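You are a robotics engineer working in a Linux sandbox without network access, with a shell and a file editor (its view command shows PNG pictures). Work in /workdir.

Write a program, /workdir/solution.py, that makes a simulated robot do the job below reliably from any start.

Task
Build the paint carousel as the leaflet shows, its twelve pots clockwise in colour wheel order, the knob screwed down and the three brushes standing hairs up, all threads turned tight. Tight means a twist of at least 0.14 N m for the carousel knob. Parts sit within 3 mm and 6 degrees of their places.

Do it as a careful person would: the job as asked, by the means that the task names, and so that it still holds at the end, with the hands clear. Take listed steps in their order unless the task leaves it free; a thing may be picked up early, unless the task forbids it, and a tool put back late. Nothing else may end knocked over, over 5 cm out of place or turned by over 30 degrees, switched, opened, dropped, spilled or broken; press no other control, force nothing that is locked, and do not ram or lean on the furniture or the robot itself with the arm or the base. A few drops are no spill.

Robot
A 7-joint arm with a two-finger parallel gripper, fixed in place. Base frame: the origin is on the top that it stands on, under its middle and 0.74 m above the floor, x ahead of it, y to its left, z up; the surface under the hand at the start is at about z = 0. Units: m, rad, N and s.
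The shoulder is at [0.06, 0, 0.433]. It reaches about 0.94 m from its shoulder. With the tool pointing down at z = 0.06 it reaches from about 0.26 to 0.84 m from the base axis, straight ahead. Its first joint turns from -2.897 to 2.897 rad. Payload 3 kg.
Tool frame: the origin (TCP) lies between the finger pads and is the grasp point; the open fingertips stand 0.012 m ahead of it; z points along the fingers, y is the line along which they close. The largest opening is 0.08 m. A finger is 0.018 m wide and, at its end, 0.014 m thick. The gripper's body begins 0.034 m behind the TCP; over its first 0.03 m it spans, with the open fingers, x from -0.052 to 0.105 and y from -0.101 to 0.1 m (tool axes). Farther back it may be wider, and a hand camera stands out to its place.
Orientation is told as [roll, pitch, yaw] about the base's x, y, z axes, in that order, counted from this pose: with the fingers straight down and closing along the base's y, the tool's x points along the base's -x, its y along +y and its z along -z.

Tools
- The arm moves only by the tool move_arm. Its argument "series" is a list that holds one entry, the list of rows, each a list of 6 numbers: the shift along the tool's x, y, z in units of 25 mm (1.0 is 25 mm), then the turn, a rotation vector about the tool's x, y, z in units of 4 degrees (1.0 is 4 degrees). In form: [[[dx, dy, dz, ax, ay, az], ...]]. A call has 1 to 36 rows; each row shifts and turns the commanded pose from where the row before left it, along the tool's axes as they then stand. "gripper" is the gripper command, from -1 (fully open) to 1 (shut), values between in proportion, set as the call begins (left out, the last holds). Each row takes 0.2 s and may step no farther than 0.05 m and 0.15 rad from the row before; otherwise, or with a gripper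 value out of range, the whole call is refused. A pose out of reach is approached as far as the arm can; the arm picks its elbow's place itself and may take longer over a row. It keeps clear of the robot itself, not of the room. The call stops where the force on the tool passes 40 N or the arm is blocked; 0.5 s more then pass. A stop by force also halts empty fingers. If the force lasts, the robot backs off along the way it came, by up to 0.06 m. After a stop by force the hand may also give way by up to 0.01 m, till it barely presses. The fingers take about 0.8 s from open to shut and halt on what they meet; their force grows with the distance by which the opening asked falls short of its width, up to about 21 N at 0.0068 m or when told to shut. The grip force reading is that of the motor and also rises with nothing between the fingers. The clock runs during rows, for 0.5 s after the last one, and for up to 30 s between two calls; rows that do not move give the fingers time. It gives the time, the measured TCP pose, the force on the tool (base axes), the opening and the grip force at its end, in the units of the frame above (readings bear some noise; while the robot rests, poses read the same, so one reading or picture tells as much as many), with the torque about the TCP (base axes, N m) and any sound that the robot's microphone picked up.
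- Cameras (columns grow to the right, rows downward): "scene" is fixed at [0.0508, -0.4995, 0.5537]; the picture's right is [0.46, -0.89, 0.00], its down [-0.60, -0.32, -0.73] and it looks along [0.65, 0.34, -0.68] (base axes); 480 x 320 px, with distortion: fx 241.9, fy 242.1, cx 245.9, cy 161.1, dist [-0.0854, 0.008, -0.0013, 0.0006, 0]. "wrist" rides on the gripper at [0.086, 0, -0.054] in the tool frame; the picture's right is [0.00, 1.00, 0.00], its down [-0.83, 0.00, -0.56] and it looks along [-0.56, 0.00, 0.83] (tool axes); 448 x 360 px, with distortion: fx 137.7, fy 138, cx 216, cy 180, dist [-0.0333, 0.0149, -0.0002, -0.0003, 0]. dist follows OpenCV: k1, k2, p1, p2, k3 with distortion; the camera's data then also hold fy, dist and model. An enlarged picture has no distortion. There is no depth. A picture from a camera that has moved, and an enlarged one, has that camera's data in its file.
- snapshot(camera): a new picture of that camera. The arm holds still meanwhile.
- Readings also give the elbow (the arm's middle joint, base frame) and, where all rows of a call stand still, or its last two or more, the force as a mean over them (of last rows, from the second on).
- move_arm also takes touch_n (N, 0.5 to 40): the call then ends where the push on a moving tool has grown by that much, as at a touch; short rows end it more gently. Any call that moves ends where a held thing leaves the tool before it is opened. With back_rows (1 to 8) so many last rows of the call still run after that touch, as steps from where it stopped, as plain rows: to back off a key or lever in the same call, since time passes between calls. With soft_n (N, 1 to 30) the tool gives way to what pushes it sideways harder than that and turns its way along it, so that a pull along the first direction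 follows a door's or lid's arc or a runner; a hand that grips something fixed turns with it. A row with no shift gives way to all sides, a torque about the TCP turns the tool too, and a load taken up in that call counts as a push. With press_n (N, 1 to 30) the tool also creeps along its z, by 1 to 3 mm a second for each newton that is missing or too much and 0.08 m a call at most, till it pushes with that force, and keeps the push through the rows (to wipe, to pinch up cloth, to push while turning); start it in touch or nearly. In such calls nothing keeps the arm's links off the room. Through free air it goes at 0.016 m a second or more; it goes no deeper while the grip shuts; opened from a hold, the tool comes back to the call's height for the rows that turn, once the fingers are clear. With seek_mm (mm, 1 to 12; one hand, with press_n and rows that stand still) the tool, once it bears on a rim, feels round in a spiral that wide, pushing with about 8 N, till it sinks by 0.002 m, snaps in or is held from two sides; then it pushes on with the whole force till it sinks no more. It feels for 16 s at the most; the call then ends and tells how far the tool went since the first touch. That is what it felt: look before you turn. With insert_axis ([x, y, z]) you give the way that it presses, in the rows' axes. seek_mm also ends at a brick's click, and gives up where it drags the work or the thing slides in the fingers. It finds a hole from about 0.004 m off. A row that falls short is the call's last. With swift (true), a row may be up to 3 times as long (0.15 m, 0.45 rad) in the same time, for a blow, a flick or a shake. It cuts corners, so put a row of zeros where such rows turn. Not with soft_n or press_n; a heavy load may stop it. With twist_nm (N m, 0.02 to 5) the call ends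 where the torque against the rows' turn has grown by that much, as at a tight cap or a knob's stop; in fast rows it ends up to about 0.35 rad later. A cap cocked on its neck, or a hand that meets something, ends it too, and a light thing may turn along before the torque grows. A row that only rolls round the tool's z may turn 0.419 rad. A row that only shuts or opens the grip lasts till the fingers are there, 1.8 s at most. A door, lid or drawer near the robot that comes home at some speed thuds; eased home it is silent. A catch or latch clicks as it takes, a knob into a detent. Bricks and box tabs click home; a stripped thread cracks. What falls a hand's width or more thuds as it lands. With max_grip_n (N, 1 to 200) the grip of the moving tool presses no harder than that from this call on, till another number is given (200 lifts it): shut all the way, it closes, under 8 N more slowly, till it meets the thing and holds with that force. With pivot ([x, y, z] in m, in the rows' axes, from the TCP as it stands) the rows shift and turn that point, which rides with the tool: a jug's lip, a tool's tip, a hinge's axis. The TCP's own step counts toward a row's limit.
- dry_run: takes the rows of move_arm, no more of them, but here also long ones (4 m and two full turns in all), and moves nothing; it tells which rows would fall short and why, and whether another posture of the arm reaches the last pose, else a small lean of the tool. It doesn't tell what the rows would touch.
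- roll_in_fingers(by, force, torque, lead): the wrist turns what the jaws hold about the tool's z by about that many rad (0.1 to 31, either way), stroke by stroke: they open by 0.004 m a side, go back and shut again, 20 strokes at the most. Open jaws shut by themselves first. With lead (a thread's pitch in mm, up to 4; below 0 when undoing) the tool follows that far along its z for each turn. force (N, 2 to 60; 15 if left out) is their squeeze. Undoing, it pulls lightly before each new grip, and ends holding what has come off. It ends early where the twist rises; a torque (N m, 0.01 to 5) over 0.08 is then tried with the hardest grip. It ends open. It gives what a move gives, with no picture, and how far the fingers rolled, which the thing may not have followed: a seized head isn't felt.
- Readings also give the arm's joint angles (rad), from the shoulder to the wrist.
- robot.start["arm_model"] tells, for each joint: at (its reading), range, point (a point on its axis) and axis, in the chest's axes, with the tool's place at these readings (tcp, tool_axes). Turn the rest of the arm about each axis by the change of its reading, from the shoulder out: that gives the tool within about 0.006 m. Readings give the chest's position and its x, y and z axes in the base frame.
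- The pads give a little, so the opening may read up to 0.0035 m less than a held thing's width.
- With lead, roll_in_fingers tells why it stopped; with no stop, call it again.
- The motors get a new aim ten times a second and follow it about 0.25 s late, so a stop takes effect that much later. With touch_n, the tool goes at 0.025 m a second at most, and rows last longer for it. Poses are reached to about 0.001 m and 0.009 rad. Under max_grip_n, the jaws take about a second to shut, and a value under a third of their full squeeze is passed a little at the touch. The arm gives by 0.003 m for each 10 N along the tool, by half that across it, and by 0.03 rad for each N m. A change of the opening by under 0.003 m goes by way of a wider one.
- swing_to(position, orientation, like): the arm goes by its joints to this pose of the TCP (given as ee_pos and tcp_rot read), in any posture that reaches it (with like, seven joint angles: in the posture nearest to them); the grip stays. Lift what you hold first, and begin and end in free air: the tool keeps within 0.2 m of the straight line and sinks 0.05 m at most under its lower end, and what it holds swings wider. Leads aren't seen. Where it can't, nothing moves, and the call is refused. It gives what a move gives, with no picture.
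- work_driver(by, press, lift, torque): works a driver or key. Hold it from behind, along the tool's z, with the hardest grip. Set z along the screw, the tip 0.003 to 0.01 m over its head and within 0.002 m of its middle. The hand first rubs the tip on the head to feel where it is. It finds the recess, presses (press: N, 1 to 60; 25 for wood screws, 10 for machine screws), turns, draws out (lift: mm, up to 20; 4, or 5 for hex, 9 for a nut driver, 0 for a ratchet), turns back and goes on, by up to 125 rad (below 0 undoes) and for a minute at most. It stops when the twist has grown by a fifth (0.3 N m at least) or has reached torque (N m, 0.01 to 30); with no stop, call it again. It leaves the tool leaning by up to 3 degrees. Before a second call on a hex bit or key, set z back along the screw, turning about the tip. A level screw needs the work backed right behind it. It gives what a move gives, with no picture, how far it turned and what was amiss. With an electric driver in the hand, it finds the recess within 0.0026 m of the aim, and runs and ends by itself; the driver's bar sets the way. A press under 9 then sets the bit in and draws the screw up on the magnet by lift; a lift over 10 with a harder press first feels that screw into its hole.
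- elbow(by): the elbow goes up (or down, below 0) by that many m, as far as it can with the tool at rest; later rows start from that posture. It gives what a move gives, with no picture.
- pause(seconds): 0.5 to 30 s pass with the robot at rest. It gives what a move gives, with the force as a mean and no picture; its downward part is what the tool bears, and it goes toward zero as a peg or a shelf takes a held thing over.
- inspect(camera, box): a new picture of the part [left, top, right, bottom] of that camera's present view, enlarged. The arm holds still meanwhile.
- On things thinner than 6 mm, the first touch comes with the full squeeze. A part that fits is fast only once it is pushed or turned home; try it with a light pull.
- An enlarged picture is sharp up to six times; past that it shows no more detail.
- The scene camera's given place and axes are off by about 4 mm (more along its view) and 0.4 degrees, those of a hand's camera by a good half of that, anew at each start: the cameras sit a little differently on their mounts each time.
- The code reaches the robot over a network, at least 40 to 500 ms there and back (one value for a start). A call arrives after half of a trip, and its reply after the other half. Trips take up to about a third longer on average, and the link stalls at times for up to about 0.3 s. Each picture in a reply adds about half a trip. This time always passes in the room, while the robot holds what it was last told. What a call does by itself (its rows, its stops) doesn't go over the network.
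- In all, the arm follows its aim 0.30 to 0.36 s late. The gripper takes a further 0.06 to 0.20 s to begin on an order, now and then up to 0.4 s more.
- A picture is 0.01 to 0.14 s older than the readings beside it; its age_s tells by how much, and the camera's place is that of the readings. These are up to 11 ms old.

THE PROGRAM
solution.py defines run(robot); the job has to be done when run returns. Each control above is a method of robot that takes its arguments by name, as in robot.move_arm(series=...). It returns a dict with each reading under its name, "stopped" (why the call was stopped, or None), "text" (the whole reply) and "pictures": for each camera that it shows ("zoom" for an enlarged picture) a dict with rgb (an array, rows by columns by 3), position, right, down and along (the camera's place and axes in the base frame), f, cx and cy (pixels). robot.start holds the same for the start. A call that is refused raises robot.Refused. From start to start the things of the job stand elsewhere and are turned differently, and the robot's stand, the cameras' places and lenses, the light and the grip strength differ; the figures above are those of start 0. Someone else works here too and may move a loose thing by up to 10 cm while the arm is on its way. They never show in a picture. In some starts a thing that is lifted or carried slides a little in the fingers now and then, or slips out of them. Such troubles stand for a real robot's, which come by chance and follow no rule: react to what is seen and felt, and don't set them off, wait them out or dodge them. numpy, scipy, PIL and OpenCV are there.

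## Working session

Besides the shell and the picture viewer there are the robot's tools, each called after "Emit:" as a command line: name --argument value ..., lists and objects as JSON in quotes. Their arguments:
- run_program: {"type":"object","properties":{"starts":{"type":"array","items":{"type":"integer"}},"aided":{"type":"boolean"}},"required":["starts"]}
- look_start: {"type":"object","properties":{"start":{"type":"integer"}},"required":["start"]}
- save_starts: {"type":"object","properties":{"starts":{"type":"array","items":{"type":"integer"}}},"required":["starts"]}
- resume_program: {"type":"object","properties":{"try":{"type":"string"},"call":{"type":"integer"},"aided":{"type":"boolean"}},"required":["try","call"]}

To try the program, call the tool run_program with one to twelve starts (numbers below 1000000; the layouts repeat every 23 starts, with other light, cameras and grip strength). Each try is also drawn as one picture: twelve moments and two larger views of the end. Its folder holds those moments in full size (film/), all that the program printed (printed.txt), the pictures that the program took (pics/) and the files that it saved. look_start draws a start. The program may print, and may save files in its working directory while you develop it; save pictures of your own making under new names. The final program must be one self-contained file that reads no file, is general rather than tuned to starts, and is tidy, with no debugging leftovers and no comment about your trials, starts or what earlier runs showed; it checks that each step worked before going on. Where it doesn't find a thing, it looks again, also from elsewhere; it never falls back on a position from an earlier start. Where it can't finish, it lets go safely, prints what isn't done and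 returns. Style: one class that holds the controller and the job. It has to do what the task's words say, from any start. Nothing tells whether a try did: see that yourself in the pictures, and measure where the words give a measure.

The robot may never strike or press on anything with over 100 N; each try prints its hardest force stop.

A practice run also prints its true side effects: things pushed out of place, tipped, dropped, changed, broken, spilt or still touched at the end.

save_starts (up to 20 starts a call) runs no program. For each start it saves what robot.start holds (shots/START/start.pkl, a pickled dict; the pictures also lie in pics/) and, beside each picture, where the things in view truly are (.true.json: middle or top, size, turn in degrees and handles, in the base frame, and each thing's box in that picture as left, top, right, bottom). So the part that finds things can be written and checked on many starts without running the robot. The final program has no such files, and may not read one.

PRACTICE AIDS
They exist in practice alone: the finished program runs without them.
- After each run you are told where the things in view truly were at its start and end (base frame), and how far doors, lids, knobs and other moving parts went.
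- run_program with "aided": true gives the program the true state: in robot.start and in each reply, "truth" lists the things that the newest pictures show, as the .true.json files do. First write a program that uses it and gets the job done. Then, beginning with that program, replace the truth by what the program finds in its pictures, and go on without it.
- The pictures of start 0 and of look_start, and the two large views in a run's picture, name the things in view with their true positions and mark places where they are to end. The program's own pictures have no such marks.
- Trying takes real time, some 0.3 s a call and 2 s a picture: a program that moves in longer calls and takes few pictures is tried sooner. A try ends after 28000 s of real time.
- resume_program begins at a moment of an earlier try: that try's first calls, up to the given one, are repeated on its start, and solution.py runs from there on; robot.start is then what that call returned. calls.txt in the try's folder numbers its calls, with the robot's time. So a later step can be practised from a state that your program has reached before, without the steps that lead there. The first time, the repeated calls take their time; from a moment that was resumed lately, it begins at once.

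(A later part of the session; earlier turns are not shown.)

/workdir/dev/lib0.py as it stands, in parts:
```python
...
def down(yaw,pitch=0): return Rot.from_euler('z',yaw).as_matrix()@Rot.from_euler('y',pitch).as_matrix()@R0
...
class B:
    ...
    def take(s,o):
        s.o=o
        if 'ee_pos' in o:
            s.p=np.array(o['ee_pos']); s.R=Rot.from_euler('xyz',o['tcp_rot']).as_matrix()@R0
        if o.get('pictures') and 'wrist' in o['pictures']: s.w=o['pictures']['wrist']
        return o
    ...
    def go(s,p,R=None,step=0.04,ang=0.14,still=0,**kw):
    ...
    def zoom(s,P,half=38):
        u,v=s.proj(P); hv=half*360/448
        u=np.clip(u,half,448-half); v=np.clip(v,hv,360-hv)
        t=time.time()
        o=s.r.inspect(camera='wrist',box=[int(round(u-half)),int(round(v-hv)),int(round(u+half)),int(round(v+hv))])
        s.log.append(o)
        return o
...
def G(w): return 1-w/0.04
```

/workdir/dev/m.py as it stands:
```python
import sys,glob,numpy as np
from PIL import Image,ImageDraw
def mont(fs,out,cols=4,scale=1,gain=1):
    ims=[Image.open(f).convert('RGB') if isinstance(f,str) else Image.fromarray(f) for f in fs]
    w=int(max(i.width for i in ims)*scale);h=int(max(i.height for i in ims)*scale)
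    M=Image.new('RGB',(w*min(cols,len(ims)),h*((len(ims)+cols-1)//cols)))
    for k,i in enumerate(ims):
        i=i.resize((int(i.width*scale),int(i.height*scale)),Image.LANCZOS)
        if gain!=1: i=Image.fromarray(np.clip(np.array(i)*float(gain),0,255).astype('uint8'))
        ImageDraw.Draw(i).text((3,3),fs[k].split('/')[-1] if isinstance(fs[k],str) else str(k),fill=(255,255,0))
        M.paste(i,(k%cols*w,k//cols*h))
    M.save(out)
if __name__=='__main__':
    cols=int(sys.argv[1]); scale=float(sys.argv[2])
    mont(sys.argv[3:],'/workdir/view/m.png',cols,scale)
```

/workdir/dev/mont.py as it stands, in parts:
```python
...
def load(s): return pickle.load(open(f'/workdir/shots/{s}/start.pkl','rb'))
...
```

```bash
cd /workdir && cat > dev/e1.py <<'E'
def run(robot):
    b=B(robot)
    POST=np.array([0.383,0.4885,0.147]); TT=np.array([0.2997,0.7835,0.048])
    def snap(P,half=38,n=''):
        o=b.zoom(P,half); o['name']=n; o['p']=b.p; o['R']=b.R; o['cp']=b.cp; o['cR']=b.cR
        for t in o.get('truth',[]):
            if t['name'] in('pot turntable','carousel foot','bronze washer'): print('  ',t['name'],t['centre'],t['yaw'],t['tilt'])
    def at(P,z): return np.array([P[0],P[1],z])
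    b.go([0.3,0.6,0.3],down(2.5)); b.go([0.3,0.7,0.25],down(1.27+np.pi-0.4,0.3))
    R=down(1.27+np.pi,0.72)
    b.go(at(TT,0.15),R,still=2); print(b.o['joint angles']); snap(TT,150,'above')
    b.go(at(TT,0.06),R); b.go(at(TT,0.036),step=0.01,touch_n=5); print(b.o['joint angles'])
    snap(b.p,150,'open')
    b.go(b.cp,gripper=1,still=3); snap(b.p,150,'held')
    b.go(at(TT,0.2),still=3); snap(b.p,150,'held'); print(b.o.get('mean force'))
    R=down(0.98+np.pi-0.5,0.72)
    b.go(at(POST,0.2),R,still=3); snap(b.p,150,'over'); print(b.o['joint angles'])
    b.go(b.cp+(at(POST,0.2)-b.p),still=2)
    b.go(b.cp-[0,0,0.03],step=0.005,touch_n=4); snap(b.p,150,'on')
    pickle.dump(b.log,open('log.pkl','wb'))
E
cat dev/lib0.py dev/e1.py > solution.py
```

```text
(no output)
```

Emit:
resume_program --try "008_start10" --call 46 --aided true

```text
start 10: the program crashed; ended at 64 s after 3 calls; force stops 0; side effects: none; picture: runs/012_start10/film.png
truly, at the start (base frame, m): carousel foot middle [0.383, 0.489, 0.074], turned -12.0 degrees; bronze washer middle [0.237, 0.478, 0.014], turned -71.0 degrees; pot turntable middle [0.3, 0.784, 0.024], turned 20.0 degrees; red paint pot middle [0.21, 0.104, 0.023], turned -41.0 degrees; coral paint pot middle [0.321, -0.018, 0.023], turned -153.0 degrees; orange paint pot middle [0.149, 0.442, 0.023], turned -104.0 degrees; amber paint pot middle [0.62, 0.105, 0.023], turned -163.0 degrees; yellow paint pot middle [0.534, -0.052, 0.023], turned 116.0 degrees; lime paint pot middle [0.341, 0.074, 0.023], turned 94.0 degrees; green paint pot middle [0.354, 0.283, 0.023], turned -97.0 degrees; teal paint pot middle [0.404, 0.014, 0.023], turned 177.0 degrees; blue paint pot middle [0.542, 0.123, 0.023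], turned -114.0 degrees; indigo paint pot middle [0.446, -0.048, 0.023], turned -98.0 degrees; violet paint pot middle [0.108, 0.382, 0.023], turned -138.0 degrees; magenta paint pot middle [0.428, 0.246, 0.023], turned 82.0 degrees; spacer sleeve middle [0.066, 0.502, 0.01], turned -168.0 degrees
truly, at the end (base frame, m): carousel foot middle [0.383, 0.489, 0.074], turned -12.0 degrees; pot turntable middle [0.3, 0.784, 0.024], turned 20.0 degrees; red paint pot middle [0.21, 0.104, 0.023], turned -41.0 degrees; orange paint pot middle [0.149, 0.442, 0.023], turned -104.0 degrees; amber paint pot middle [0.62, 0.105, 0.023], turned -163.0 degrees; yellow paint pot middle [0.534, -0.052, 0.023], turned 116.0 degrees; blue paint pot middle [0.542, 0.123, 0.023], turned -114.0 degrees; indigo paint pot middle [0.446, -0.048, 0.023], turned -98.0 degrees; violet paint pot middle [0.108, 0.382, 0.023], turned -138.0 degrees; spacer sleeve middle [0.066, 0.502, 0.01], turned -168.0 degrees; brush block middle [0.278, 0.329, 0.02], turned 97.0 degrees; stencil brush middle [0.477, 0.085, 0.08], turned -90.0 degrees; stencil brush middle [0.477, 0.037, 0.08], turned -90.0 degrees; carousel knob middle [0.172, 0.547, 0.01], turned -5.0 degrees; washer peg middle [0.237, 0.478, 0.01], turned -71.0 degrees
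go [0.3 0.6 0.3] err mm [ 1.2  0.4 -0.5] rot [-0.006 -0.     0.006] F [-0.5, 0.8, -1.2] T [0.01, 0.01, 0.01] w 0.0797 0.0 stop None t 58.3 2.7
go [0.3  0.7  0.25] err mm [-1.1  0.2 -0.1] rot [-0.004  0.006  0.005] F [-0.6, 0.2, -0.2] T [0.0, -0.02, -0.03] w 0.0797 0.0 stop None t 61.4 1.5
go [0.2997 0.7835 0.15  ] err mm [-0.4  0.1 -0.9] rot [-0.003  0.003  0.001] F [0.3, -0.7, 0.1] T [-0.01, -0.01, -0.02] w 0.0797 0.0 stop None t 63.6 1.8
[0.873, 1.204, 0.463, 1.232, -1.388, 0.187, -2.201]
Traceback (most recent call last):
  File "solution.py", line 67, in run
    b.go(at(TT,0.15),R,still=2); print(b.o['joint angles']); snap(TT,150,'above')
                                                             ~~~~^^^^^^^^^^^^^^^^
  File "solution.py", line 61, in snap
    o=b.zoom(P,half); o['name']=n; o['p']=b.p; o['R']=b.R; o['cp']=b.cp; o['cR']=b.cR
  File "solution.py", line 49, in zoom
    u,v=s.proj(P); hv=half*360/448
        ~~~~~~^^^
  File "solution.py", line 42, in proj
    w=s.w; M=np.array([w['right'],w['down'],w['along']])
      ^^^
AttributeError: 'B' object has no attribute 'w'
```

```bash
cd /workdir && sed -i 's/^    b=B(robot)$/    b=B(robot); b.w=robot.snapshot(camera="wrist")["pictures"]["wrist"]/' dev/e1.py && cat dev/lib0.py dev/e1.py > solution.py
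```

```text
(no output)
```

Emit:
resume_program --try "008_start10" --call 46 --aided true

```text
start 10: the program ran to its end; ended at 80 s after 17 calls; force stops 0; side effects: cw tray is still touched; picture: runs/013_start10/film.png
truly, at the start (base frame, m): carousel foot middle [0.383, 0.489, 0.074], turned -12.0 degrees; bronze washer middle [0.237, 0.478, 0.014], turned -71.0 degrees; pot turntable middle [0.3, 0.784, 0.024], turned 20.0 degrees; red paint pot middle [0.21, 0.104, 0.023], turned -41.0 degrees; coral paint pot middle [0.321, -0.018, 0.023], turned -153.0 degrees; orange paint pot middle [0.149, 0.442, 0.023], turned -104.0 degrees; amber paint pot middle [0.62, 0.105, 0.023], turned -163.0 degrees; yellow paint pot middle [0.534, -0.052, 0.023], turned 116.0 degrees; lime paint pot middle [0.341, 0.074, 0.023], turned 94.0 degrees; green paint pot middle [0.354, 0.283, 0.023], turned -97.0 degrees; teal paint pot middle [0.404, 0.014, 0.023], turned 177.0 degrees; blue paint pot middle [0.542, 0.123, 0.023], turned -114.0 degrees; indigo paint pot middle [0.446, -0.048, 0.023], turned -98.0 degrees; violet paint pot middle [0.108, 0.382, 0.023], turned -138.0 degrees; magenta paint pot middle [0.428, 0.246, 0.023], turned 82.0 degrees; spacer sleeve middle [0.066, 0.502, 0.01], turned -168.0 degrees
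truly, at the end (base frame, m): carousel foot middle [0.383, 0.489, 0.074], turned -12.0 degrees; pot turntable middle [0.385, 0.49, 0.159], turned -25.0 degrees; red paint pot middle [0.21, 0.104, 0.023], turned -41.0 degrees; orange paint pot middle [0.149, 0.442, 0.023], turned -104.0 degrees; lime paint pot middle [0.341, 0.074, 0.023], turned 94.0 degrees; green paint pot middle [0.354, 0.283, 0.023], turned -97.0 degrees; blue paint pot middle [0.542, 0.123, 0.023], turned -114.0 degrees; violet paint pot middle [0.108, 0.382, 0.023], turned -138.0 degrees; magenta paint pot middle [0.428, 0.246, 0.023], turned 82.0 degrees; spacer sleeve middle [0.066, 0.502, 0.01], turned -168.0 degrees; brush block middle [0.278, 0.329, 0.02], turned 97.0 degrees; stencil brush middle [0.477, 0.133, 0.08], turned -90.0 degrees; carousel knob middle [0.172, 0.547, 0.01], turned -5.0 degrees; washer peg middle [0.237, 0.478, 0.01], turned -71.0 degrees; leaflet middle [0.592, 0.42, 0.133], turned -90.0 degrees; brush stand middle [0.477, 0.085, 0.018], turned -90.0 degrees
[-0.8 -0.2 -0.4] rot [-0.004  0.006  0.005] F [-0.2, 0.4, 0.7] T [-0.03, -0.04, -0.02] w 0.0797 0.0 stop None t 61.6 2.1
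go [0.2997 0.7835 0.15  ] err mm [-0.6  0.2 -0.9] rot [-0.003  0.003 -0.   ] F [-0.3, -0.1, -0.4] T [0.01, 0.01, -0.01] w 0.0797 0.0 stop None t 63.8 1.2
[0.873, 1.206, 0.464, 1.232, -1.386, 0.188, -2.204]
   carousel foot [0.383, 0.489, 0.074] -12.0 0
   bronze washer [0.383, 0.489, 0.025] -83.0 0
   pot turntable [0.3, 0.784, 0.024] 20.0 0
go [0.2997 0.7835 0.06  ] err mm [-1.5 -1.1 -2. ] rot [-0.005  0.005  0.001] F [-0.1, 0.4, -0.5] T [0.07, 0.0, 0.01] w 0.0797 0.0 stop None t 65.5 0.8
go [0.2997 0.7835 0.036 ] err mm [-0.8 -1.  -0.9] rot [-0.005  0.004 -0.   ] F [0.0, 0.3, 0.5] T [0.03, 0.03, 0.0] w 0.0797 0.0 stop None t 67.2 0.9
[0.956, 1.524, 0.414, 0.913, -1.381, 0.131, -2.244]
   carousel foot [0.383, 0.489, 0.074] -12.0 0
   bronze washer [0.383, 0.489, 0.025] -83.0 0
   pot turntable [0.3, 0.784, 0.024] 20.0 0
go [0.2997 0.7835 0.036 ] err mm [-0.8 -1.  -1.1] rot [-0.003  0.003 -0.001] F [-1.3, -1.8, 0.9] T [0.41, 0.42, 0.21] w 0.0356 41.6 stop None t 69.6 2.0
   carousel foot [0.383, 0.489, 0.074] -12.0 0
   bronze washer [0.383, 0.489, 0.025] -83.0 0
   pot turntable [0.299, 0.784, 0.024] 20.0 0
go [0.2997 0.7835 0.2   ] err mm [-0.4 -0.7 -1.4] rot [-0.005  0.005 -0.001] F [0.2, 0.0, -3.1] T [0.02, 0.01, -0.01] w 0.0356 41.0 stop None t 72.3 2.5
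   carousel foot [0.383, 0.489, 0.074] -12.0 0
   bronze washer [0.383, 0.489, 0.025] -83.0 0
   pot turntable [0.3, 0.784, 0.188] 20.0 0
[0.04, -0.05, -3.46]
go [0.383  0.4885 0.2   ] err mm [-1.4 -0.2  0.7] rot [-0.007  0.001  0.004] F [-0.8, 0.1, -4.6] T [0.03, -0.02, -0.01] w 0.0356 40.5 stop None t 75.5 3.1
   carousel foot [0.383, 0.489, 0.074] -12.0 0
   bronze washer [0.383, 0.489, 0.025] -83.0 0
   pot turntable [0.383, 0.489, 0.19] -25.0 0
[0.73, 0.445, 0.244, 2.185, -1.939, 0.414, -0.878]
go [0.3844 0.4887 0.1993] err mm [-0.7 -0.2  0.4] rot [-0.007  0.001  0.004] F [0.9, 0.6, -2.3] T [-0.05, -0.01, 0.02] w 0.0356 41.1 stop None t 77.1 1.9
go [0.3844 0.4887 0.1693] err mm [-0.8  0.1  0.4] rot [-0.006  0.004  0.003] F [-0.3, -0.4, -4.3] T [-0.01, 0.01, -0.01] w 0.0356 40.8 stop stopped in row 6: the force on the tool changed by as much as was asked; the commanded pose now lies on the row's line, as far along as the tool got t 79.4 3.7
   carousel foot [0.383, 0.489, 0.074] -12.0 0
   bronze washer [0.383, 0.489, 0.025] -83.0 0
   pot turntable [0.385, 0.49, 0.159] -25.0 0
```

```bash
cd /workdir && python - <<'E'
import sys,pickle; sys.path.insert(0,'dev')
from m import mont
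L=pickle.load(open('runs/013_start10/log.pkl','rb'))
mont([o['pictures']['zoom']['rgb'] for o in L],'view/m.png',3,1.2)
print(L[-1]['truth'][:30])
print(L[-1]['text'][:600])
E
```

```text
[{'name': 'carousel foot', 'centre': [0.383, 0.489, 0.074], 'size': [0.149, 0.149, 0.147], 'yaw': -12.0, 'tilt': 0, 'foot_top_z': [0.0, 0.147]}, {'name': 'bronze washer', 'centre': [0.383, 0.489, 0.025], 'size': [0.052, 0.052, 0.005], 'yaw': -83.0, 'tilt': 0, 'foot_top_z': [0.022, 0.027]}, {'name': 'pot turntable', 'centre': [0.385, 0.49, 0.159], 'size': [0.252, 0.252, 0.048], 'yaw': -25.0, 'tilt': 0, 'foot_top_z': [0.134, 0.184]}, {'name': 'red paint pot', 'centre': [0.21, 0.104, 0.023], 'size': [0.034, 0.034, 0.046], 'yaw': -41.0, 'tilt': 0, 'foot_top_z': [0.0, 0.046]}, {'name': 'orange paint pot', 'centre': [0.149, 0.442, 0.023], 'size': [0.034, 0.034, 0.046], 'yaw': -104.0, 'tilt': 0, 'foot_top_z': [0.0, 0.046]}, {'name': 'amber paint pot', 'centre': [0.62, 0.105, 0.023], 'size': [0.034, 0.034, 0.046], 'yaw': -163.0, 'tilt': 0, 'foot_top_z': [0.0, 0.046]}, {'name': 'green paint pot', 'centre': [0.354, 0.283, 0.023], 'size': [0.034, 0.034, 0.046], 'yaw': -97.0, 'tilt': 0, 'foot_top_z': [0.0, 0.046]}, {'name': 'blue paint pot', 'centre': [0.542, 0.123, 0.023], 'size': [0.034, 0.034, 0.046], 'yaw': -114.0, 'tilt': 0, 'foot_top_z': [0.0, 0.046]}, {'name': 'violet paint pot', 'centre': [0.108, 0.382, 0.023], 'size': [0.034, 0.034, 0.046], 'yaw': -138.0, 'tilt': 0, 'foot_top_z': [0.0, 0.046]}, {'name': 'magenta paint pot', 'centre': [0.428, 0.246, 0.023], 'size': [0.034, 0.034, 0.046], 'yaw': 82.0, 'tilt': 0, 'foot_top_z': [0.0, 0.046]}, {'name': 'spacer sleeve', 'centre': [0.066, 0.502, 0.01], 'size': [0.024, 0.024, 0.02], 'yaw': -168.0, 'tilt': 0, 'foot_top_z': [0.0, 0.02]}, {'name': 'brush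 block', 'centre': [0.278, 0.329, 0.02], 'size': [0.058, 0.058, 0.04], 'yaw': 97.0, 'tilt': 0, 'foot_top_z': [0.0, 0.04]}, {'name': 'stencil brush', 'centre': [0.477, 0.133, 0.08], 'size': [0.012, 0.012, 0.15], 'yaw': -90.0, 'tilt': 0, 'foot_top_z': [0.005, 0.155]}, {'name': 'stencil brush', 'centre': [0.477, 0.085, 0.08], 'size': [0.012, 0.012, 0.15], 'yaw': -90.0, 'tilt': 0, 'foot_top_z': [0.005, 0.155]}, {'name': 'carousel knob', 'centre': [0.172, 0.547, 0.01], 'size': [0.024, 0.024, 0.02], 'yaw': -5.0, 'tilt': 0, 'foot_top_z': [0.0, 0.02]}, {'name': 'washer peg', 'centre': [0.237, 0.478, 0.01], 'size': [0.031, 0.031, 0.019], 'yaw': -71.0, 'tilt': 0, 'foot_top_z': [0.0, 0.019]}]
1.47 times; it has an f, cx and cy of its own
```

View /workdir/view/m.png

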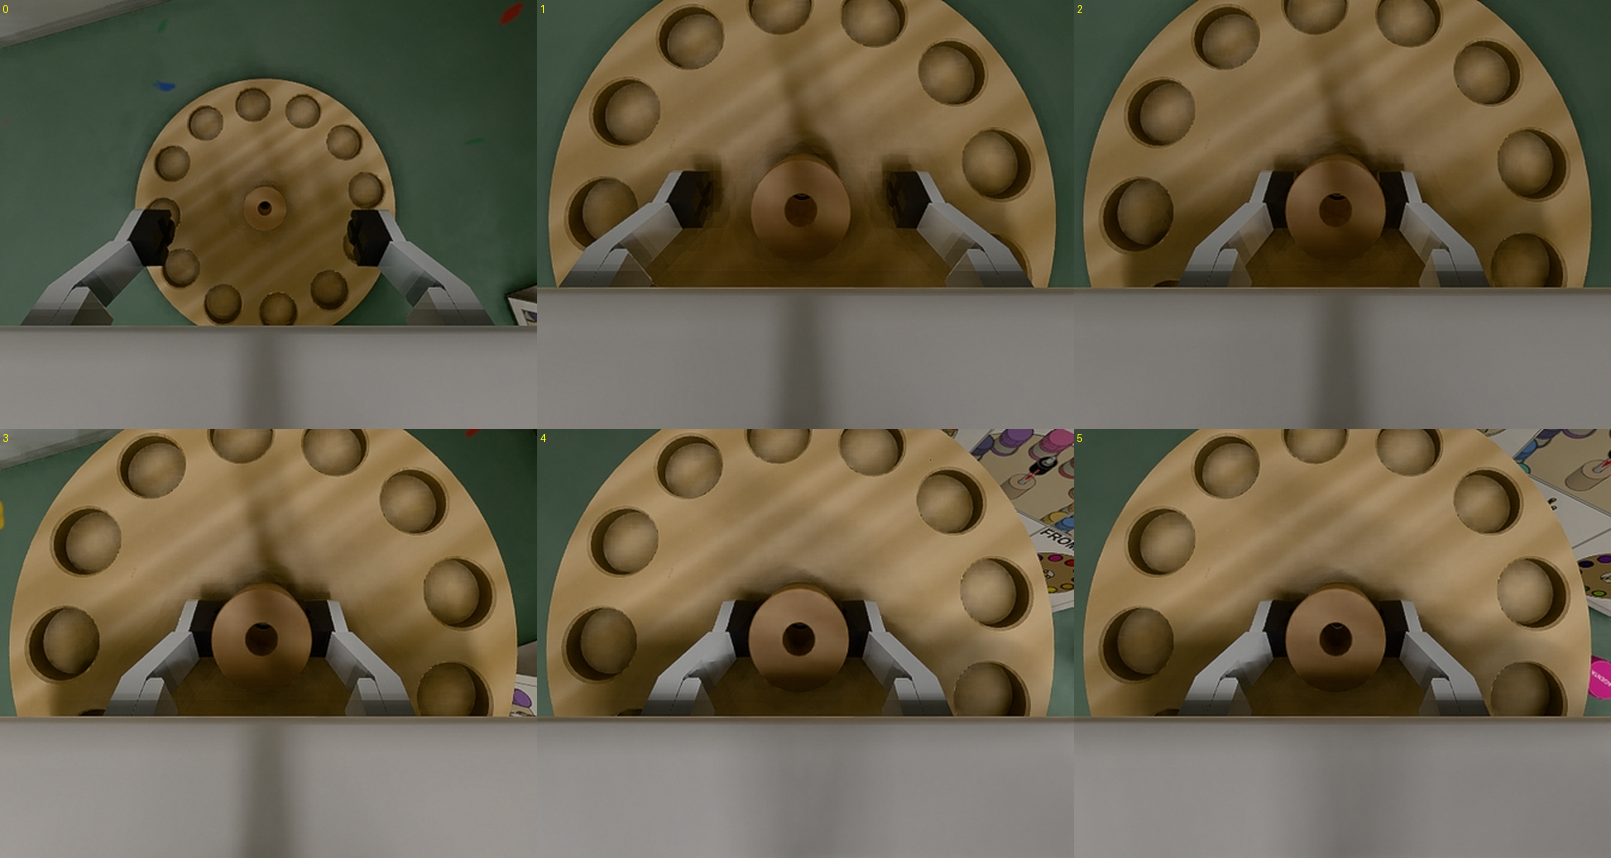

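View /workdir/runs/013_start10/film.png

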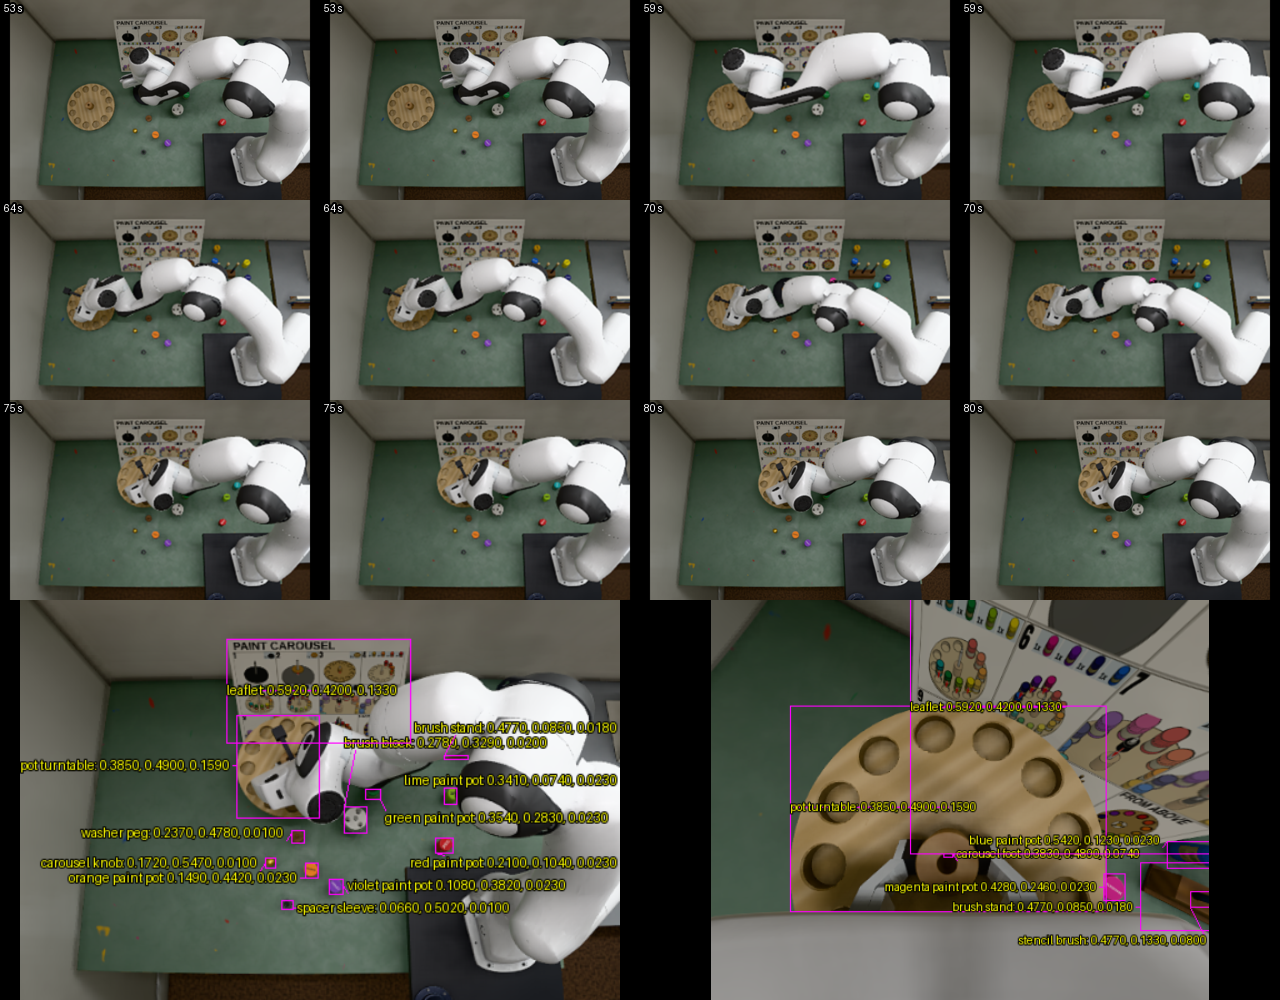

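```bash
cd /workdir && tail -3 runs/013_start10/calls.txt; cat > dev/e1.py <<'E'
def run(robot):
    b=B(robot); b.w=robot.snapshot(camera="wrist")["pictures"]["wrist"]
    POST=np.array([0.383,0.4885,0.147])
    def snap(P,half=38,n='',names=('pot turntable','carousel foot')):
        o=b.zoom(P,half); o['name']=n; o['p']=b.p; o['R']=b.R; o['cp']=b.cp; o['cR']=b.cR
        for t in o.get('truth',[]):
            if t['name'] in names: print('  ',t['name'],t['centre'],t['yaw'],t['tilt'])
    def at(P,z): return np.array([P[0],P[1],z])
    o=b.take(robot.move_arm(series=[[[0.]*6]*3],press_n=8,seek_mm=3,insert_axis=[float(x) for x in b.R.T@[0,0,-1]]))
    print(o['text'][:700]); b.cp=b.p.copy()
    snap(b.p,100)
    if b.p[2]>0.07: b.go(at(b.p,0.062),step=0.005,touch_n=5)
    snap(b.p,100)
    o=b.go(b.cp,gripper=-1,still=3); print(o['text'][:300])
    snap(b.p,100)
    b.go(b.cp+b.cR@[0,0,-0.05]); b.go(b.cp+[0,0,0.12],still=2)
    snap(at(POST,0.04),100)
    pickle.dump(b.log,open('log.pkl','wb'))
E
cat dev/lib0.py dev/e1.py > solution.py
```

```text
61 77.1 s move_arm
62 79.4 s move_arm
63 79.5 s inspect
```

Emit:
resume_program --try "013_start10" --call 62 --aided true

```text
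start 10: the program ran to its end; ended at 96 s after 10 calls; force stops 0; side effects: none; picture: runs/014_start10/film.png
truly, at the start (base frame, m): carousel foot middle [0.383, 0.489, 0.074], turned -12.0 degrees; bronze washer middle [0.237, 0.478, 0.014], turned -71.0 degrees; pot turntable middle [0.3, 0.784, 0.024], turned 20.0 degrees; red paint pot middle [0.21, 0.104, 0.023], turned -41.0 degrees; coral paint pot middle [0.321, -0.018, 0.023], turned -153.0 degrees; orange paint pot middle [0.149, 0.442, 0.023], turned -104.0 degrees; amber paint pot middle [0.62, 0.105, 0.023], turned -163.0 degrees; yellow paint pot middle [0.534, -0.052, 0.023], turned 116.0 degrees; lime paint pot middle [0.341, 0.074, 0.023], turned 94.0 degrees; green paint pot middle [0.354, 0.283, 0.023], turned -97.0 degrees; teal paint pot middle [0.404, 0.014, 0.023], turned 177.0 degrees; blue paint pot middle [0.542, 0.123, 0.023], turned -114.0 degrees; indigo paint pot middle [0.446, -0.048, 0.023], turned -98.0 degrees; violet paint pot middle [0.108, 0.382, 0.023], turned -138.0 degrees; magenta paint pot middle [0.428, 0.246, 0.023], turned 82.0 degrees; spacer sleeve middle [0.066, 0.502, 0.01], turned -168.0 degrees
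truly, at the end (base frame, m): carousel foot middle [0.383, 0.489, 0.074], turned -12.0 degrees; pot turntable middle [0.383, 0.488, 0.051], turned -25.0 degrees; red paint pot middle [0.21, 0.104, 0.023], turned -41.0 degrees; coral paint pot middle [0.321, -0.018, 0.023], turned -153.0 degrees; orange paint pot middle [0.149, 0.442, 0.023], turned -104.0 degrees; amber paint pot middle [0.62, 0.105, 0.023], turned -163.0 degrees; lime paint pot middle [0.341, 0.074, 0.023], turned 94.0 degrees; teal paint pot middle [0.404, 0.014, 0.023], turned 177.0 degrees; blue paint pot middle [0.542, 0.123, 0.023], turned -114.0 degrees; indigo paint pot middle [0.446, -0.048, 0.023], turned -98.0 degrees; violet paint pot middle [0.108, 0.382, 0.023], turned -138.0 degrees; magenta paint pot middle [0.428, 0.246, 0.023], turned 82.0 degrees; spacer sleeve middle [0.066, 0.502, 0.01], turned -168.0 degrees; brush block middle [0.278, 0.329, 0.02], turned 97.0 degrees; stencil brush middle [0.477, 0.133, 0.08], turned -90.0 degrees; stencil brush middle [0.477, 0.085, 0.08], turned -90.0 degrees
t: 88.2
ee_pos: [0.3819, 0.4882, 0.0897]
tcp_rot: [0.011, 0.721, -2.651]
ft_force: [0.3, 0.8, -4.1]
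mean force: [-0.5, -0.21, -3.1]
ft_torque: [0.0, -0.01, 0.02]
gripper_width: 0.0353
finger_force: 40.7
joint angles: [0.74, 0.731, 0.255, 2.054, -2.199, 0.536, -0.642]
elbow: [0.2466, 0.1974, 0.6148]
joints allow a turn about the tool's z of: [3.491, -4.363]
the tool went since the first touch: [-0.0019, -0.0007, -0.0801]
chest position: [0.0002, -0.0, 0.433]
chest axes: [[1.0, 0.0, 0.0], [0.0, 1.0, -0.0001], [0.0, 0.0001, 1.0]]
   carousel foot [0.383, 0.489, 0.074] -12.0 0
   pot turntable [0.383, 0.489, 0.079] -25.0 1
go [0.3819 0.4882 0.062 ] err mm [ 0.3 -0.3  0.6] rot [ 0.   -0.01  0.  ] F [-0.2, -0.5, -2.9] T [0.06, -0.04, 0.05] w 0.0353 40.8 stop None t 90.5 4.1
   carousel foot [0.383, 0.489, 0.074] -12.0 0
   pot turntable [0.383, 0.489, 0.052] -25.0 1
go [0.3819 0.4882 0.062 ] err mm [-0.2 -0.1 -0.2] rot [-0.001 -0.002 -0.001] F [-0.6, -0.1, 0.3] T [0.02, -0.01, 0.01] w 0.08 0.1 stop None t 92.9 2.8
t: 92.9
ee_pos: [0.3817, 0.4881, 0.0618]
tcp_rot: [0.007, 0.715, -2.655]
ft_force: [-0.6, -0.1, 0.3]
mean force: [-0.12, -0.12, -0.38]
ft_torque: [0.02, -0.01, 0.01]
gripper_width: 0.08
finger_force: 0.1
joint angles: [0.738, 0.805, 0.255, 2.011, -2.244, 0.555, -0.607]
elbow: [0.2542, 0.2098, 0.5948
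   carousel foot [0.383, 0.489, 0.074] -12.0 0
   pot turntable [0.383, 0.488, 0.051] -25.0 1
go [0.3528 0.4731 0.0998] err mm [-0.4  0.4 -0.6] rot [ 0.002 -0.004  0.002] F [0.7, 0.1, -0.1] T [0.01, 0.03, 0.0] w 0.08 0.1 stop None t 94.3 1.4
go [0.3528 0.4731 0.2198] err mm [ 0.6  0.1 -0.2] rot [-0.    -0.002 -0.001] F [-0.4, 0.0, -0.5] T [0.0, 0.0, 0.0] w 0.08 0.2 stop None t 96.2 2.1
   carousel foot [0.383, 0.489, 0.074] -12.0 0
   pot turntable [0.383, 0.488, 0.051] -25.0 1
```

```bash
cd /workdir && tail -3 runs/014_start10/calls.txt; cat > dev/e1.py <<'E'
def run(robot):
    b=B(robot); b.w=robot.snapshot(camera="wrist")["pictures"]["wrist"]
    POST=np.array([0.383,0.4885,0.147])
    def snap(P,half=38,n='',names=('pot turntable','carousel foot')):
        o=b.zoom(P,half); o['name']=n; o['p']=b.p; o['R']=b.R; o['cp']=b.cp; o['cR']=b.cR
        for t in o.get('truth',[]):
            if t['name'] in names: print('  ',t['name'],t['centre'],t['yaw'],t['tilt'],t['foot_top_z'])
    def at(P,z): return np.array([P[0],P[1],z])
    def seek(n=8):
        o=b.take(robot.move_arm(series=[[[0.]*6]*3],press_n=n,seek_mm=3,insert_axis=[float(x) for x in b.R.T@[0,0,-1]])); b.cp=b.p.copy()
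        print('seek',o['t'],b.p,o.get('the tool went since the first touch'),o['stopped'])
    def pick(P,z,R,w,names,hi=0.2):
        b.go(at(P,hi),R,gripper=G(w)); b.go(at(P,z+0.05),still=1); snap(at(P,z),60,names=names)
        b.go(at(P,z),step=0.01,touch_n=4); b.go(b.cp+at(P,z)-b.p,still=1); b.go(b.cp,gripper=1,still=3); b.go(at(P,hi),still=1); snap(b.p,60,names=names)
    R=down(0.98+np.pi-0.5,0.72)
    N=('spacer sleeve',)
    pick([0.066,0.502],0.018,down(1.57+np.pi-0.5,0.72),0.05,N)
    b.go(at(POST,0.175),R,still=1); b.go(b.cp+at(POST,0.175)-b.p,still=1); snap(b.p,60,names=N)
    o=b.go(b.cp-[0,0,0.08],step=0.005,touch_n=4)
    if o['stopped'] and b.p[2]>0.1: seek()
    snap(b.p,60,names=N); b.go(b.cp,gripper=G(0.05),still=3); b.go(b.cp+b.cR@[0,0,-0.05]); b.go(at(b.cp,0.22))
    N=('brush block',)
    pick([0.2772,0.3287],0.031,R,0.08,N)
    b.go(at(POST,0.19),R,still=1); b.go(b.cp+at(POST,0.19)-b.p,still=1); snap(b.p,80,names=N)
    o=b.go(at(b.cp,0.124),step=0.005,touch_n=4)
    if o['stopped'] and b.p[2]>0.135: seek()
    snap(b.p,80,names=N); b.go(b.cp,gripper=-1,still=3); b.go(b.cp+b.cR@[0,0,-0.05]); b.go(at(b.cp,0.22)); snap(POST,38,names=N)
    N=('carousel knob',)
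    b.go([0.3,0.5,0.25],down(2.5,0.3)); 
    K=np.array([0.172,0.547,0.01])
    b.go(at(K,0.12)-[0.0,0.1,0],down(1.57,-0.3),still=1); snap(K,38,names=N)
    pick(K,0.016,down(1.3),0.05,N)
    b.go(at(POST,0.17),down(0.3),still=1); b.go(b.cp+at(POST,0.17)-b.p,still=1); snap(b.p,60,names=N)
    o=b.go(at(b.cp,0.15),step=0.003,touch_n=3); snap(b.p,60,names=N)
    pickle.dump(b.log,open('log.pkl','wb'))
E
cat dev/lib0.py dev/e1.py > solution.py
```

```text
70 94.3 s move_arm
71 96.2 s move_arm
72 96.3 s inspect
```

Emit:
resume_program --try "014_start10" --call 71 --aided true

```text
start 10: the program ran to its end; ended at 193 s after 51 calls; force stops 0; side effects: cw knob is still touched; picture: runs/015_start10/film.png
truly, at the start (base frame, m): carousel foot middle [0.383, 0.489, 0.074], turned -12.0 degrees; bronze washer middle [0.237, 0.478, 0.014], turned -71.0 degrees; pot turntable middle [0.3, 0.784, 0.024], turned 20.0 degrees; red paint pot middle [0.21, 0.104, 0.023], turned -41.0 degrees; coral paint pot middle [0.321, -0.018, 0.023], turned -153.0 degrees; orange paint pot middle [0.149, 0.442, 0.023], turned -104.0 degrees; amber paint pot middle [0.62, 0.105, 0.023], turned -163.0 degrees; yellow paint pot middle [0.534, -0.052, 0.023], turned 116.0 degrees; lime paint pot middle [0.341, 0.074, 0.023], turned 94.0 degrees; green paint pot middle [0.354, 0.283, 0.023], turned -97.0 degrees; teal paint pot middle [0.404, 0.014, 0.023], turned 177.0 degrees; blue paint pot middle [0.542, 0.123, 0.023], turned -114.0 degrees; indigo paint pot middle [0.446, -0.048, 0.023], turned -98.0 degrees; violet paint pot middle [0.108, 0.382, 0.023], turned -138.0 degrees; magenta paint pot middle [0.428, 0.246, 0.023], turned 82.0 degrees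; spacer sleeve middle [0.066, 0.502, 0.01], turned -168.0 degrees
truly, at the end (base frame, m): carousel foot middle [0.383, 0.489, 0.074], turned -12.0 degrees; pot turntable middle [0.383, 0.488, 0.051], turned -25.0 degrees; red paint pot middle [0.21, 0.104, 0.023], turned -41.0 degrees; orange paint pot middle [0.15, 0.443, 0.023], turned -105.0 degrees; amber paint pot middle [0.62, 0.105, 0.023], turned -163.0 degrees; green paint pot middle [0.354, 0.283, 0.023], turned -97.0 degrees; blue paint pot middle [0.542, 0.123, 0.023], turned -114.0 degrees; violet paint pot middle [0.108, 0.382, 0.023], turned -138.0 degrees; magenta paint pot middle [0.428, 0.246, 0.023], turned 82.0 degrees; brush block middle [0.384, 0.488, 0.115], turned 97.0 degrees; carousel knob middle [0.383, 0.489, 0.154], turned -61.0 degrees; washer peg middle [0.237, 0.478, 0.01], turned -71.0 degrees; leaflet middle [0.592, 0.42, 0.133], turned -90.0 degrees; brush stand middle [0.477, 0.085, 0.018], turned -90.0 degrees
ed by as much as was asked; the commanded pose now lies on the row's line, as far along as the tool got t 164.4 8.8
   brush block [0.384, 0.488, 0.115] 97.0 0 [0.095, 0.135]
go [0.3829 0.4877 0.1252] err mm [ 1.3 -0.9 -0.1] rot [0. 0. 0.] F [-0.3, -0.5, 0.5] T [0.0, 0.05, 0.03] w 0.0798 0.1 stop None t 166.4 2.9
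go [0.3536 0.473  0.163 ] err mm [ 2.6 -1.4  0.9] rot [-0.005 -0.002  0.001] F [-0.5, -0.2, 0.5] T [-0.01, 0.04, 0.01] w 0.0798 0.0 stop None t 167.6 1.9
go [0.3536 0.473  0.22  ] err mm [ 2.1 -0.5  0. ] rot [-0.006 -0.001  0.001] F [0.5, -0.5, -0.1] T [0.01, -0.05, -0.01] w 0.0798 0.0 stop None t 168.8 1.3
   brush block [0.384, 0.488, 0.115] 97.0 0 [0.095, 0.135]
go [0.3  0.5  0.25] err mm [ 0.7 -0.3 -0.9] rot [-0.007 -0.003 -0.002] F [-0.4, 0.6, 0.0] T [0.03, -0.04, -0.03] w 0.0798 0.1 stop None t 171.7 2.6
go [0.172 0.447 0.12 ] err mm [ 1.3 -0.2 -0.7] rot [-0.003 -0.003 -0.005] F [1.3, 0.4, -0.4] T [-0.02, 0.0, -0.01] w 0.0798 0.1 stop None t 174.3 2.5
go [0.172 0.547 0.2  ] err mm [ 0.6 -0.7 -1.7] rot [-0.005  0.001 -0.003] F [-1.0, -0.8, -0.8] T [0.02, -0.01, 0.01] w 0.0498 0.1 stop None t 176.1 1.8
go [0.172 0.547 0.066] err mm [ 0.9  0.4 -0.8] rot [-0.003  0.001 -0.003] F [-0.8, 0.3, -0.1] T [0.02, 0.0, 0.03] w 0.0498 0.1 stop None t 177.9 2.4
go [0.172 0.547 0.016] err mm [ 1.7 -0.7 -0.2] rot [-0.003  0.001 -0.003] F [0.1, 0.7, 0.2] T [-0.03, 0.0, 0.0] w 0.0498 0.0 stop None t 180.9 2.6
go [0.1703 0.5477 0.0162] err mm [ 1.5 -0.4 -0.6] rot [-0.003  0.001 -0.003] F [0.0, 0.6, -0.6] T [0.02, -0.01, -0.02] w 0.0498 0.1 stop None t 182.2 1.2
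go [0.1703 0.5477 0.0162] err mm [ 1.6 -0.5 -0.8] rot [-0.003  0.001 -0.003] F [0.3, 0.0, -1.0] T [-0.03, -0.02, -0.03] w 0.0227 41.2 stop None t 184.2 2.5
go [0.172 0.547 0.2  ] err mm [ 0.9 -0.5 -1.5] rot [-0.003  0.001 -0.003] F [-0.1, -0.1, -1.4] T [-0.02, -0.03, 0.0] w 0.0227 40.7 stop None t 186.2 3.0
go [0.383  0.4885 0.17  ] err mm [ 1.1 -1.   0.5] rot [-0.005 -0.001 -0.003] F [0.2, 0.3, -0.4] T [0.01, 0.01, -0.02] w 0.0227 41.2 stop None t 189.3 4.9
go [0.3819 0.4895 0.1695] err mm [ 1.  -1.1  0.6] rot [-0.005 -0.001 -0.005] F [0.5, 0.4, 0.6] T [-0.01, -0.01, -0.01] w 0.0227 40.2 stop None t 190.5 2.0
go [0.3819 0.4895 0.15  ] err mm [ 1.5 -0.8  9.3] rot [-0.004 -0.003 -0.005] F [0.0, -0.2, 0.6] T [-0.01, -0.05, 0.03] w 0.0228 41.0 stop stopped in row 6: the force on the tool changed by as much as was asked; the commanded pose now lies on the row's line, as far along as the tool got t 192.5 4.1
```

```bash
cd /workdir && cut -c1-170 runs/015_start10/printed.txt | head -42; tail -4 runs/015_start10/calls.txt; python - <<'E'
import sys,pickle; sys.path.insert(0,'dev')
from m import mont
L=pickle.load(open('runs/015_start10/log.pkl','rb'))
mont([o['pictures']['zoom']['rgb'] for o in L],'view/m.png',5,0.8,1.2)
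E
```

```text
go [0.066 0.502 0.2  ] err mm [-0.6 -2.7 -0.9] rot [-0.002 -0.001  0.002] F [-0.6, -0.9, 0.2] T [0.03, 0.0, -0.02] w 0.0501 0.1 stop None t 98.8 2.2
go [0.066 0.502 0.068] err mm [ 0.1 -1.2 -0.7] rot [-0.    -0.002 -0.   ] F [0.4, 0.7, -0.8] T [-0.03, -0.02, 0.01] w 0.0501 0.0 stop None t 100.6 1.6
   spacer sleeve [0.066, 0.502, 0.01] -168.0 0 [0.0, 0.02]
go [0.066 0.502 0.018] err mm [ 0.  -1.3  3.4] rot [-0.002 -0.005 -0.001] F [0.2, -0.2, 0.3] T [-0.02, 0.0, 0.01] w 0.0501 0.0 stop stopped in row 5: the force on the too
go [0.066 0.502 0.018] err mm [-0.3 -0.5  1.7] rot [-0.005 -0.004 -0.   ] F [-1.0, -0.4, 3.7] T [-0.21, -0.29, -0.04] w 0.0501 0.0 stop None t 105.0 1.3
go [0.066 0.502 0.018] err mm [-0.6 -0.7  1.6] rot [-0.002 -0.005  0.002] F [-0.7, 0.4, 3.9] T [-0.21, -0.3, -0.13] w 0.0231 41.4 stop None t 107.0 2.8
go [0.066 0.502 0.2  ] err mm [ 0.   0.7 -0.6] rot [0.003 0.004 0.005] F [0.2, 0.1, 0.0] T [0.03, -0.04, -0.02] w 0.0231 41.0 stop None t 109.0 3.1
   spacer sleeve [0.066, 0.504, 0.19] -167.0 1 [0.18, 0.2]
go [0.383  0.4885 0.175 ] err mm [-1.   1.5 -0.4] rot [ 0.002 -0.001 -0.002] F [-0.7, -0.9, 0.1] T [0.0, 0.02, 0.02] w 0.0231 41.3 stop None t 111.9 3.9
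go [0.384  0.487  0.1754] err mm [-0.7  1.6 -0.1] rot [ 0.003 -0.003 -0.001] F [0.4, 0.7, 1.3] T [-0.01, 0.02, 0.0] w 0.0231 40.8 stop None t 113.1 2.1
   spacer sleeve [0.384, 0.489, 0.166] 159.0 1 [0.155, 0.176]
go [0.384  0.487  0.0954] err mm [ 0.1  1.  58.9] rot [ 0.004 -0.    -0.001] F [-1.0, 0.5, 0.1] T [-0.02, -0.01, 0.02] w 0.0231 41.0 stop stopped in row 6: the force on t
seek 140.0 [0.3827 0.4893 0.0947] [-0.0005, 0.0011, -0.0003] None
   spacer sleeve [0.383, 0.489, 0.085] 159.0 0 [0.075, 0.095]
go [0.3827 0.4893 0.0947] err mm [ 0.  -0.2 -0.1] rot [-0.016 -0.003 -0.001] F [-0.1, -0.3, 0.0] T [-0.03, -0.01, -0.04] w 0.0501 0.1 stop None t 142.5 3.5
go [0.3534 0.474  0.1322] err mm [-0.4  2.3 -2.2] rot [-0.014 -0.002  0.   ] F [0.7, -0.3, 0.0] T [0.01, -0.05, 0.01] w 0.0501 0.0 stop None t 143.7 1.1
go [0.3534 0.474  0.22  ] err mm [-0.   3.6 -3.1] rot [-0.016 -0.    -0.001] F [-0.6, 0.0, 0.2] T [0.0, -0.01, 0.03] w 0.0501 0.0 stop None t 145.1 1.2
go [0.2772 0.3287 0.2   ] err mm [-1.5  4.4 -0.2] rot [-0.01  -0.004 -0.001] F [0.8, -0.2, 0.0] T [0.04, -0.01, 0.06] w 0.0798 0.0 stop None t 146.9 1.4
go [0.2772 0.3287 0.081 ] err mm [-1.4  2.2  0.4] rot [-0.014 -0.002 -0.005] F [-0.6, -0.1, 1.1] T [-0.03, 0.0, -0.01] w 0.0798 0.0 stop None t 148.5 1.5
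   brush block [0.278, 0.329, 0.02] 97.0 0 [0.0, 0.04]
go [0.2772 0.3287 0.031 ] err mm [-1.   0.7  0.4] rot [-0.013 -0.001 -0.004] F [-0.1, 0.4, 0.1] T [0.0, 0.01, 0.01] w 0.0798 0.1 stop None t 151.5 2.3
go [0.2782 0.328  0.0306] err mm [-0.8  0.4 -0.3] rot [-0.014 -0.001 -0.005] F [-0.1, -0.5, 0.5] T [-0.01, -0.03, -0.01] w 0.0798 0.0 stop None t 152.8 1.2
go [0.2782 0.328  0.0306] err mm [-0.8  0.4 -0.4] rot [-0.013 -0.    -0.004] F [-0.3, 0.0, 0.5] T [0.02, 0.04, -0.01] w 0.0574 40.8 stop None t 155.0 3.0
go [0.2772 0.3287 0.2   ] err mm [-1.2  3.4  0. ] rot [-0.013 -0.    -0.004] F [0.0, -0.2, -1.4] T [0.01, 0.02, 0.01] w 0.0574 41.3 stop None t 157.0 4.0
   brush block [0.276, 0.332, 0.19] 97.0 0 [0.17, 0.21]
go [0.383  0.4885 0.19  ] err mm [-1.   4.1 -2. ] rot [-0.013 -0.    -0.004] F [-0.4, -0.5, -1.0] T [0.0, 0.0, -0.02] w 0.0574 40.9 stop None t 159.2 4.3
go [0.384  0.4844 0.192 ] err mm [-0.9  4.3 -2.3] rot [-0.013 -0.    -0.004] F [-0.1, 0.6, 0.1] T [0.0, -0.01, 0.0] w 0.0574 40.9 stop None t 160.4 2.1
   brush block [0.384, 0.489, 0.18] 97.0 0 [0.16, 0.2]
go [0.384  0.4844 0.124 ] err mm [-1.1  3.3  1.2] rot [-0.012  0.    -0.003] F [-2.0, 3.1, -1.0] T [0.04, 0.04, -0.01] w 0.0574 40.8 stop stopped in row 14: the force on 
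   brush block [0.384, 0.488, 0.115] 97.0 0 [0.095, 0.135]
go [0.3829 0.4877 0.1252] err mm [ 1.3 -0.9 -0.1] rot [0. 0. 0.] F [-0.3, -0.5, 0.5] T [0.0, 0.05, 0.03] w 0.0798 0.1 stop None t 166.4 2.9
go [0.3536 0.473  0.163 ] err mm [ 2.6 -1.4  0.9] rot [-0.005 -0.002  0.001] F [-0.5, -0.2, 0.5] T [-0.01, 0.04, 0.01] w 0.0798 0.0 stop None t 167.6 1.9
go [0.3536 0.473  0.22  ] err mm [ 2.1 -0.5  0. ] rot [-0.006 -0.001  0.001] F [0.5, -0.5, -0.1] T [0.01, -0.05, -0.01] w 0.0798 0.0 stop None t 168.8 1.3
   brush block [0.384, 0.488, 0.115] 97.0 0 [0.095, 0.135]
go [0.3  0.5  0.25] err mm [ 0.7 -0.3 -0.9] rot [-0.007 -0.003 -0.002] F [-0.4, 0.6, 0.0] T [0.03, -0.04, -0.03] w 0.0798 0.1 stop None t 171.7 2.6
go [0.172 0.447 0.12 ] err mm [ 1.3 -0.2 -0.7] rot [-0.003 -0.003 -0.005] F [1.3, 0.4, -0.4] T [-0.02, 0.0, -0.01] w 0.0798 0.1 stop None t 174.3 2.5
go [0.172 0.547 0.2  ] err mm [ 0.6 -0.7 -1.7] rot [-0.005  0.001 -0.003] F [-1.0, -0.8, -0.8] T [0.02, -0.01, 0.01] w 0.0498 0.1 stop None t 176.1 1.8
go [0.172 0.547 0.066] err mm [ 0.9  0.4 -0.8] rot [-0.003  0.001 -0.003] F [-0.8, 0.3, -0.1] T [0.02, 0.0, 0.03] w 0.0498 0.1 stop None t 177.9 2.4
go [0.172 0.547 0.016] err mm [ 1.7 -0.7 -0.2] rot [-0.003  0.001 -0.003] F [0.1, 0.7, 0.2] T [-0.03, 0.0, 0.0] w 0.0498 0.0 stop None t 180.9 2.6
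go [0.1703 0.5477 0.0162] err mm [ 1.5 -0.4 -0.6] rot [-0.003  0.001 -0.003] F [0.0, 0.6, -0.6] T [0.02, -0.01, -0.02] w 0.0498 0.1 stop None t 182.2 1.2
go [0.1703 0.5477 0.0162] err mm [ 1.6 -0.5 -0.8] rot [-0.003  0.001 -0.003] F [0.3, 0.0, -1.0] T [-0.03, -0.02, -0.03] w 0.0227 41.2 stop None t 184.2 2.5
go [0.172 0.547 0.2  ] err mm [ 0.9 -0.5 -1.5] rot [-0.003  0.001 -0.003] F [-0.1, -0.1, -1.4] T [-0.02, -0.03, 0.0] w 0.0227 40.7 stop None t 186.2 3.0
119 190.5 s move_arm
120 190.7 s inspect
121 192.5 s move_arm
122 192.7 s inspect
```

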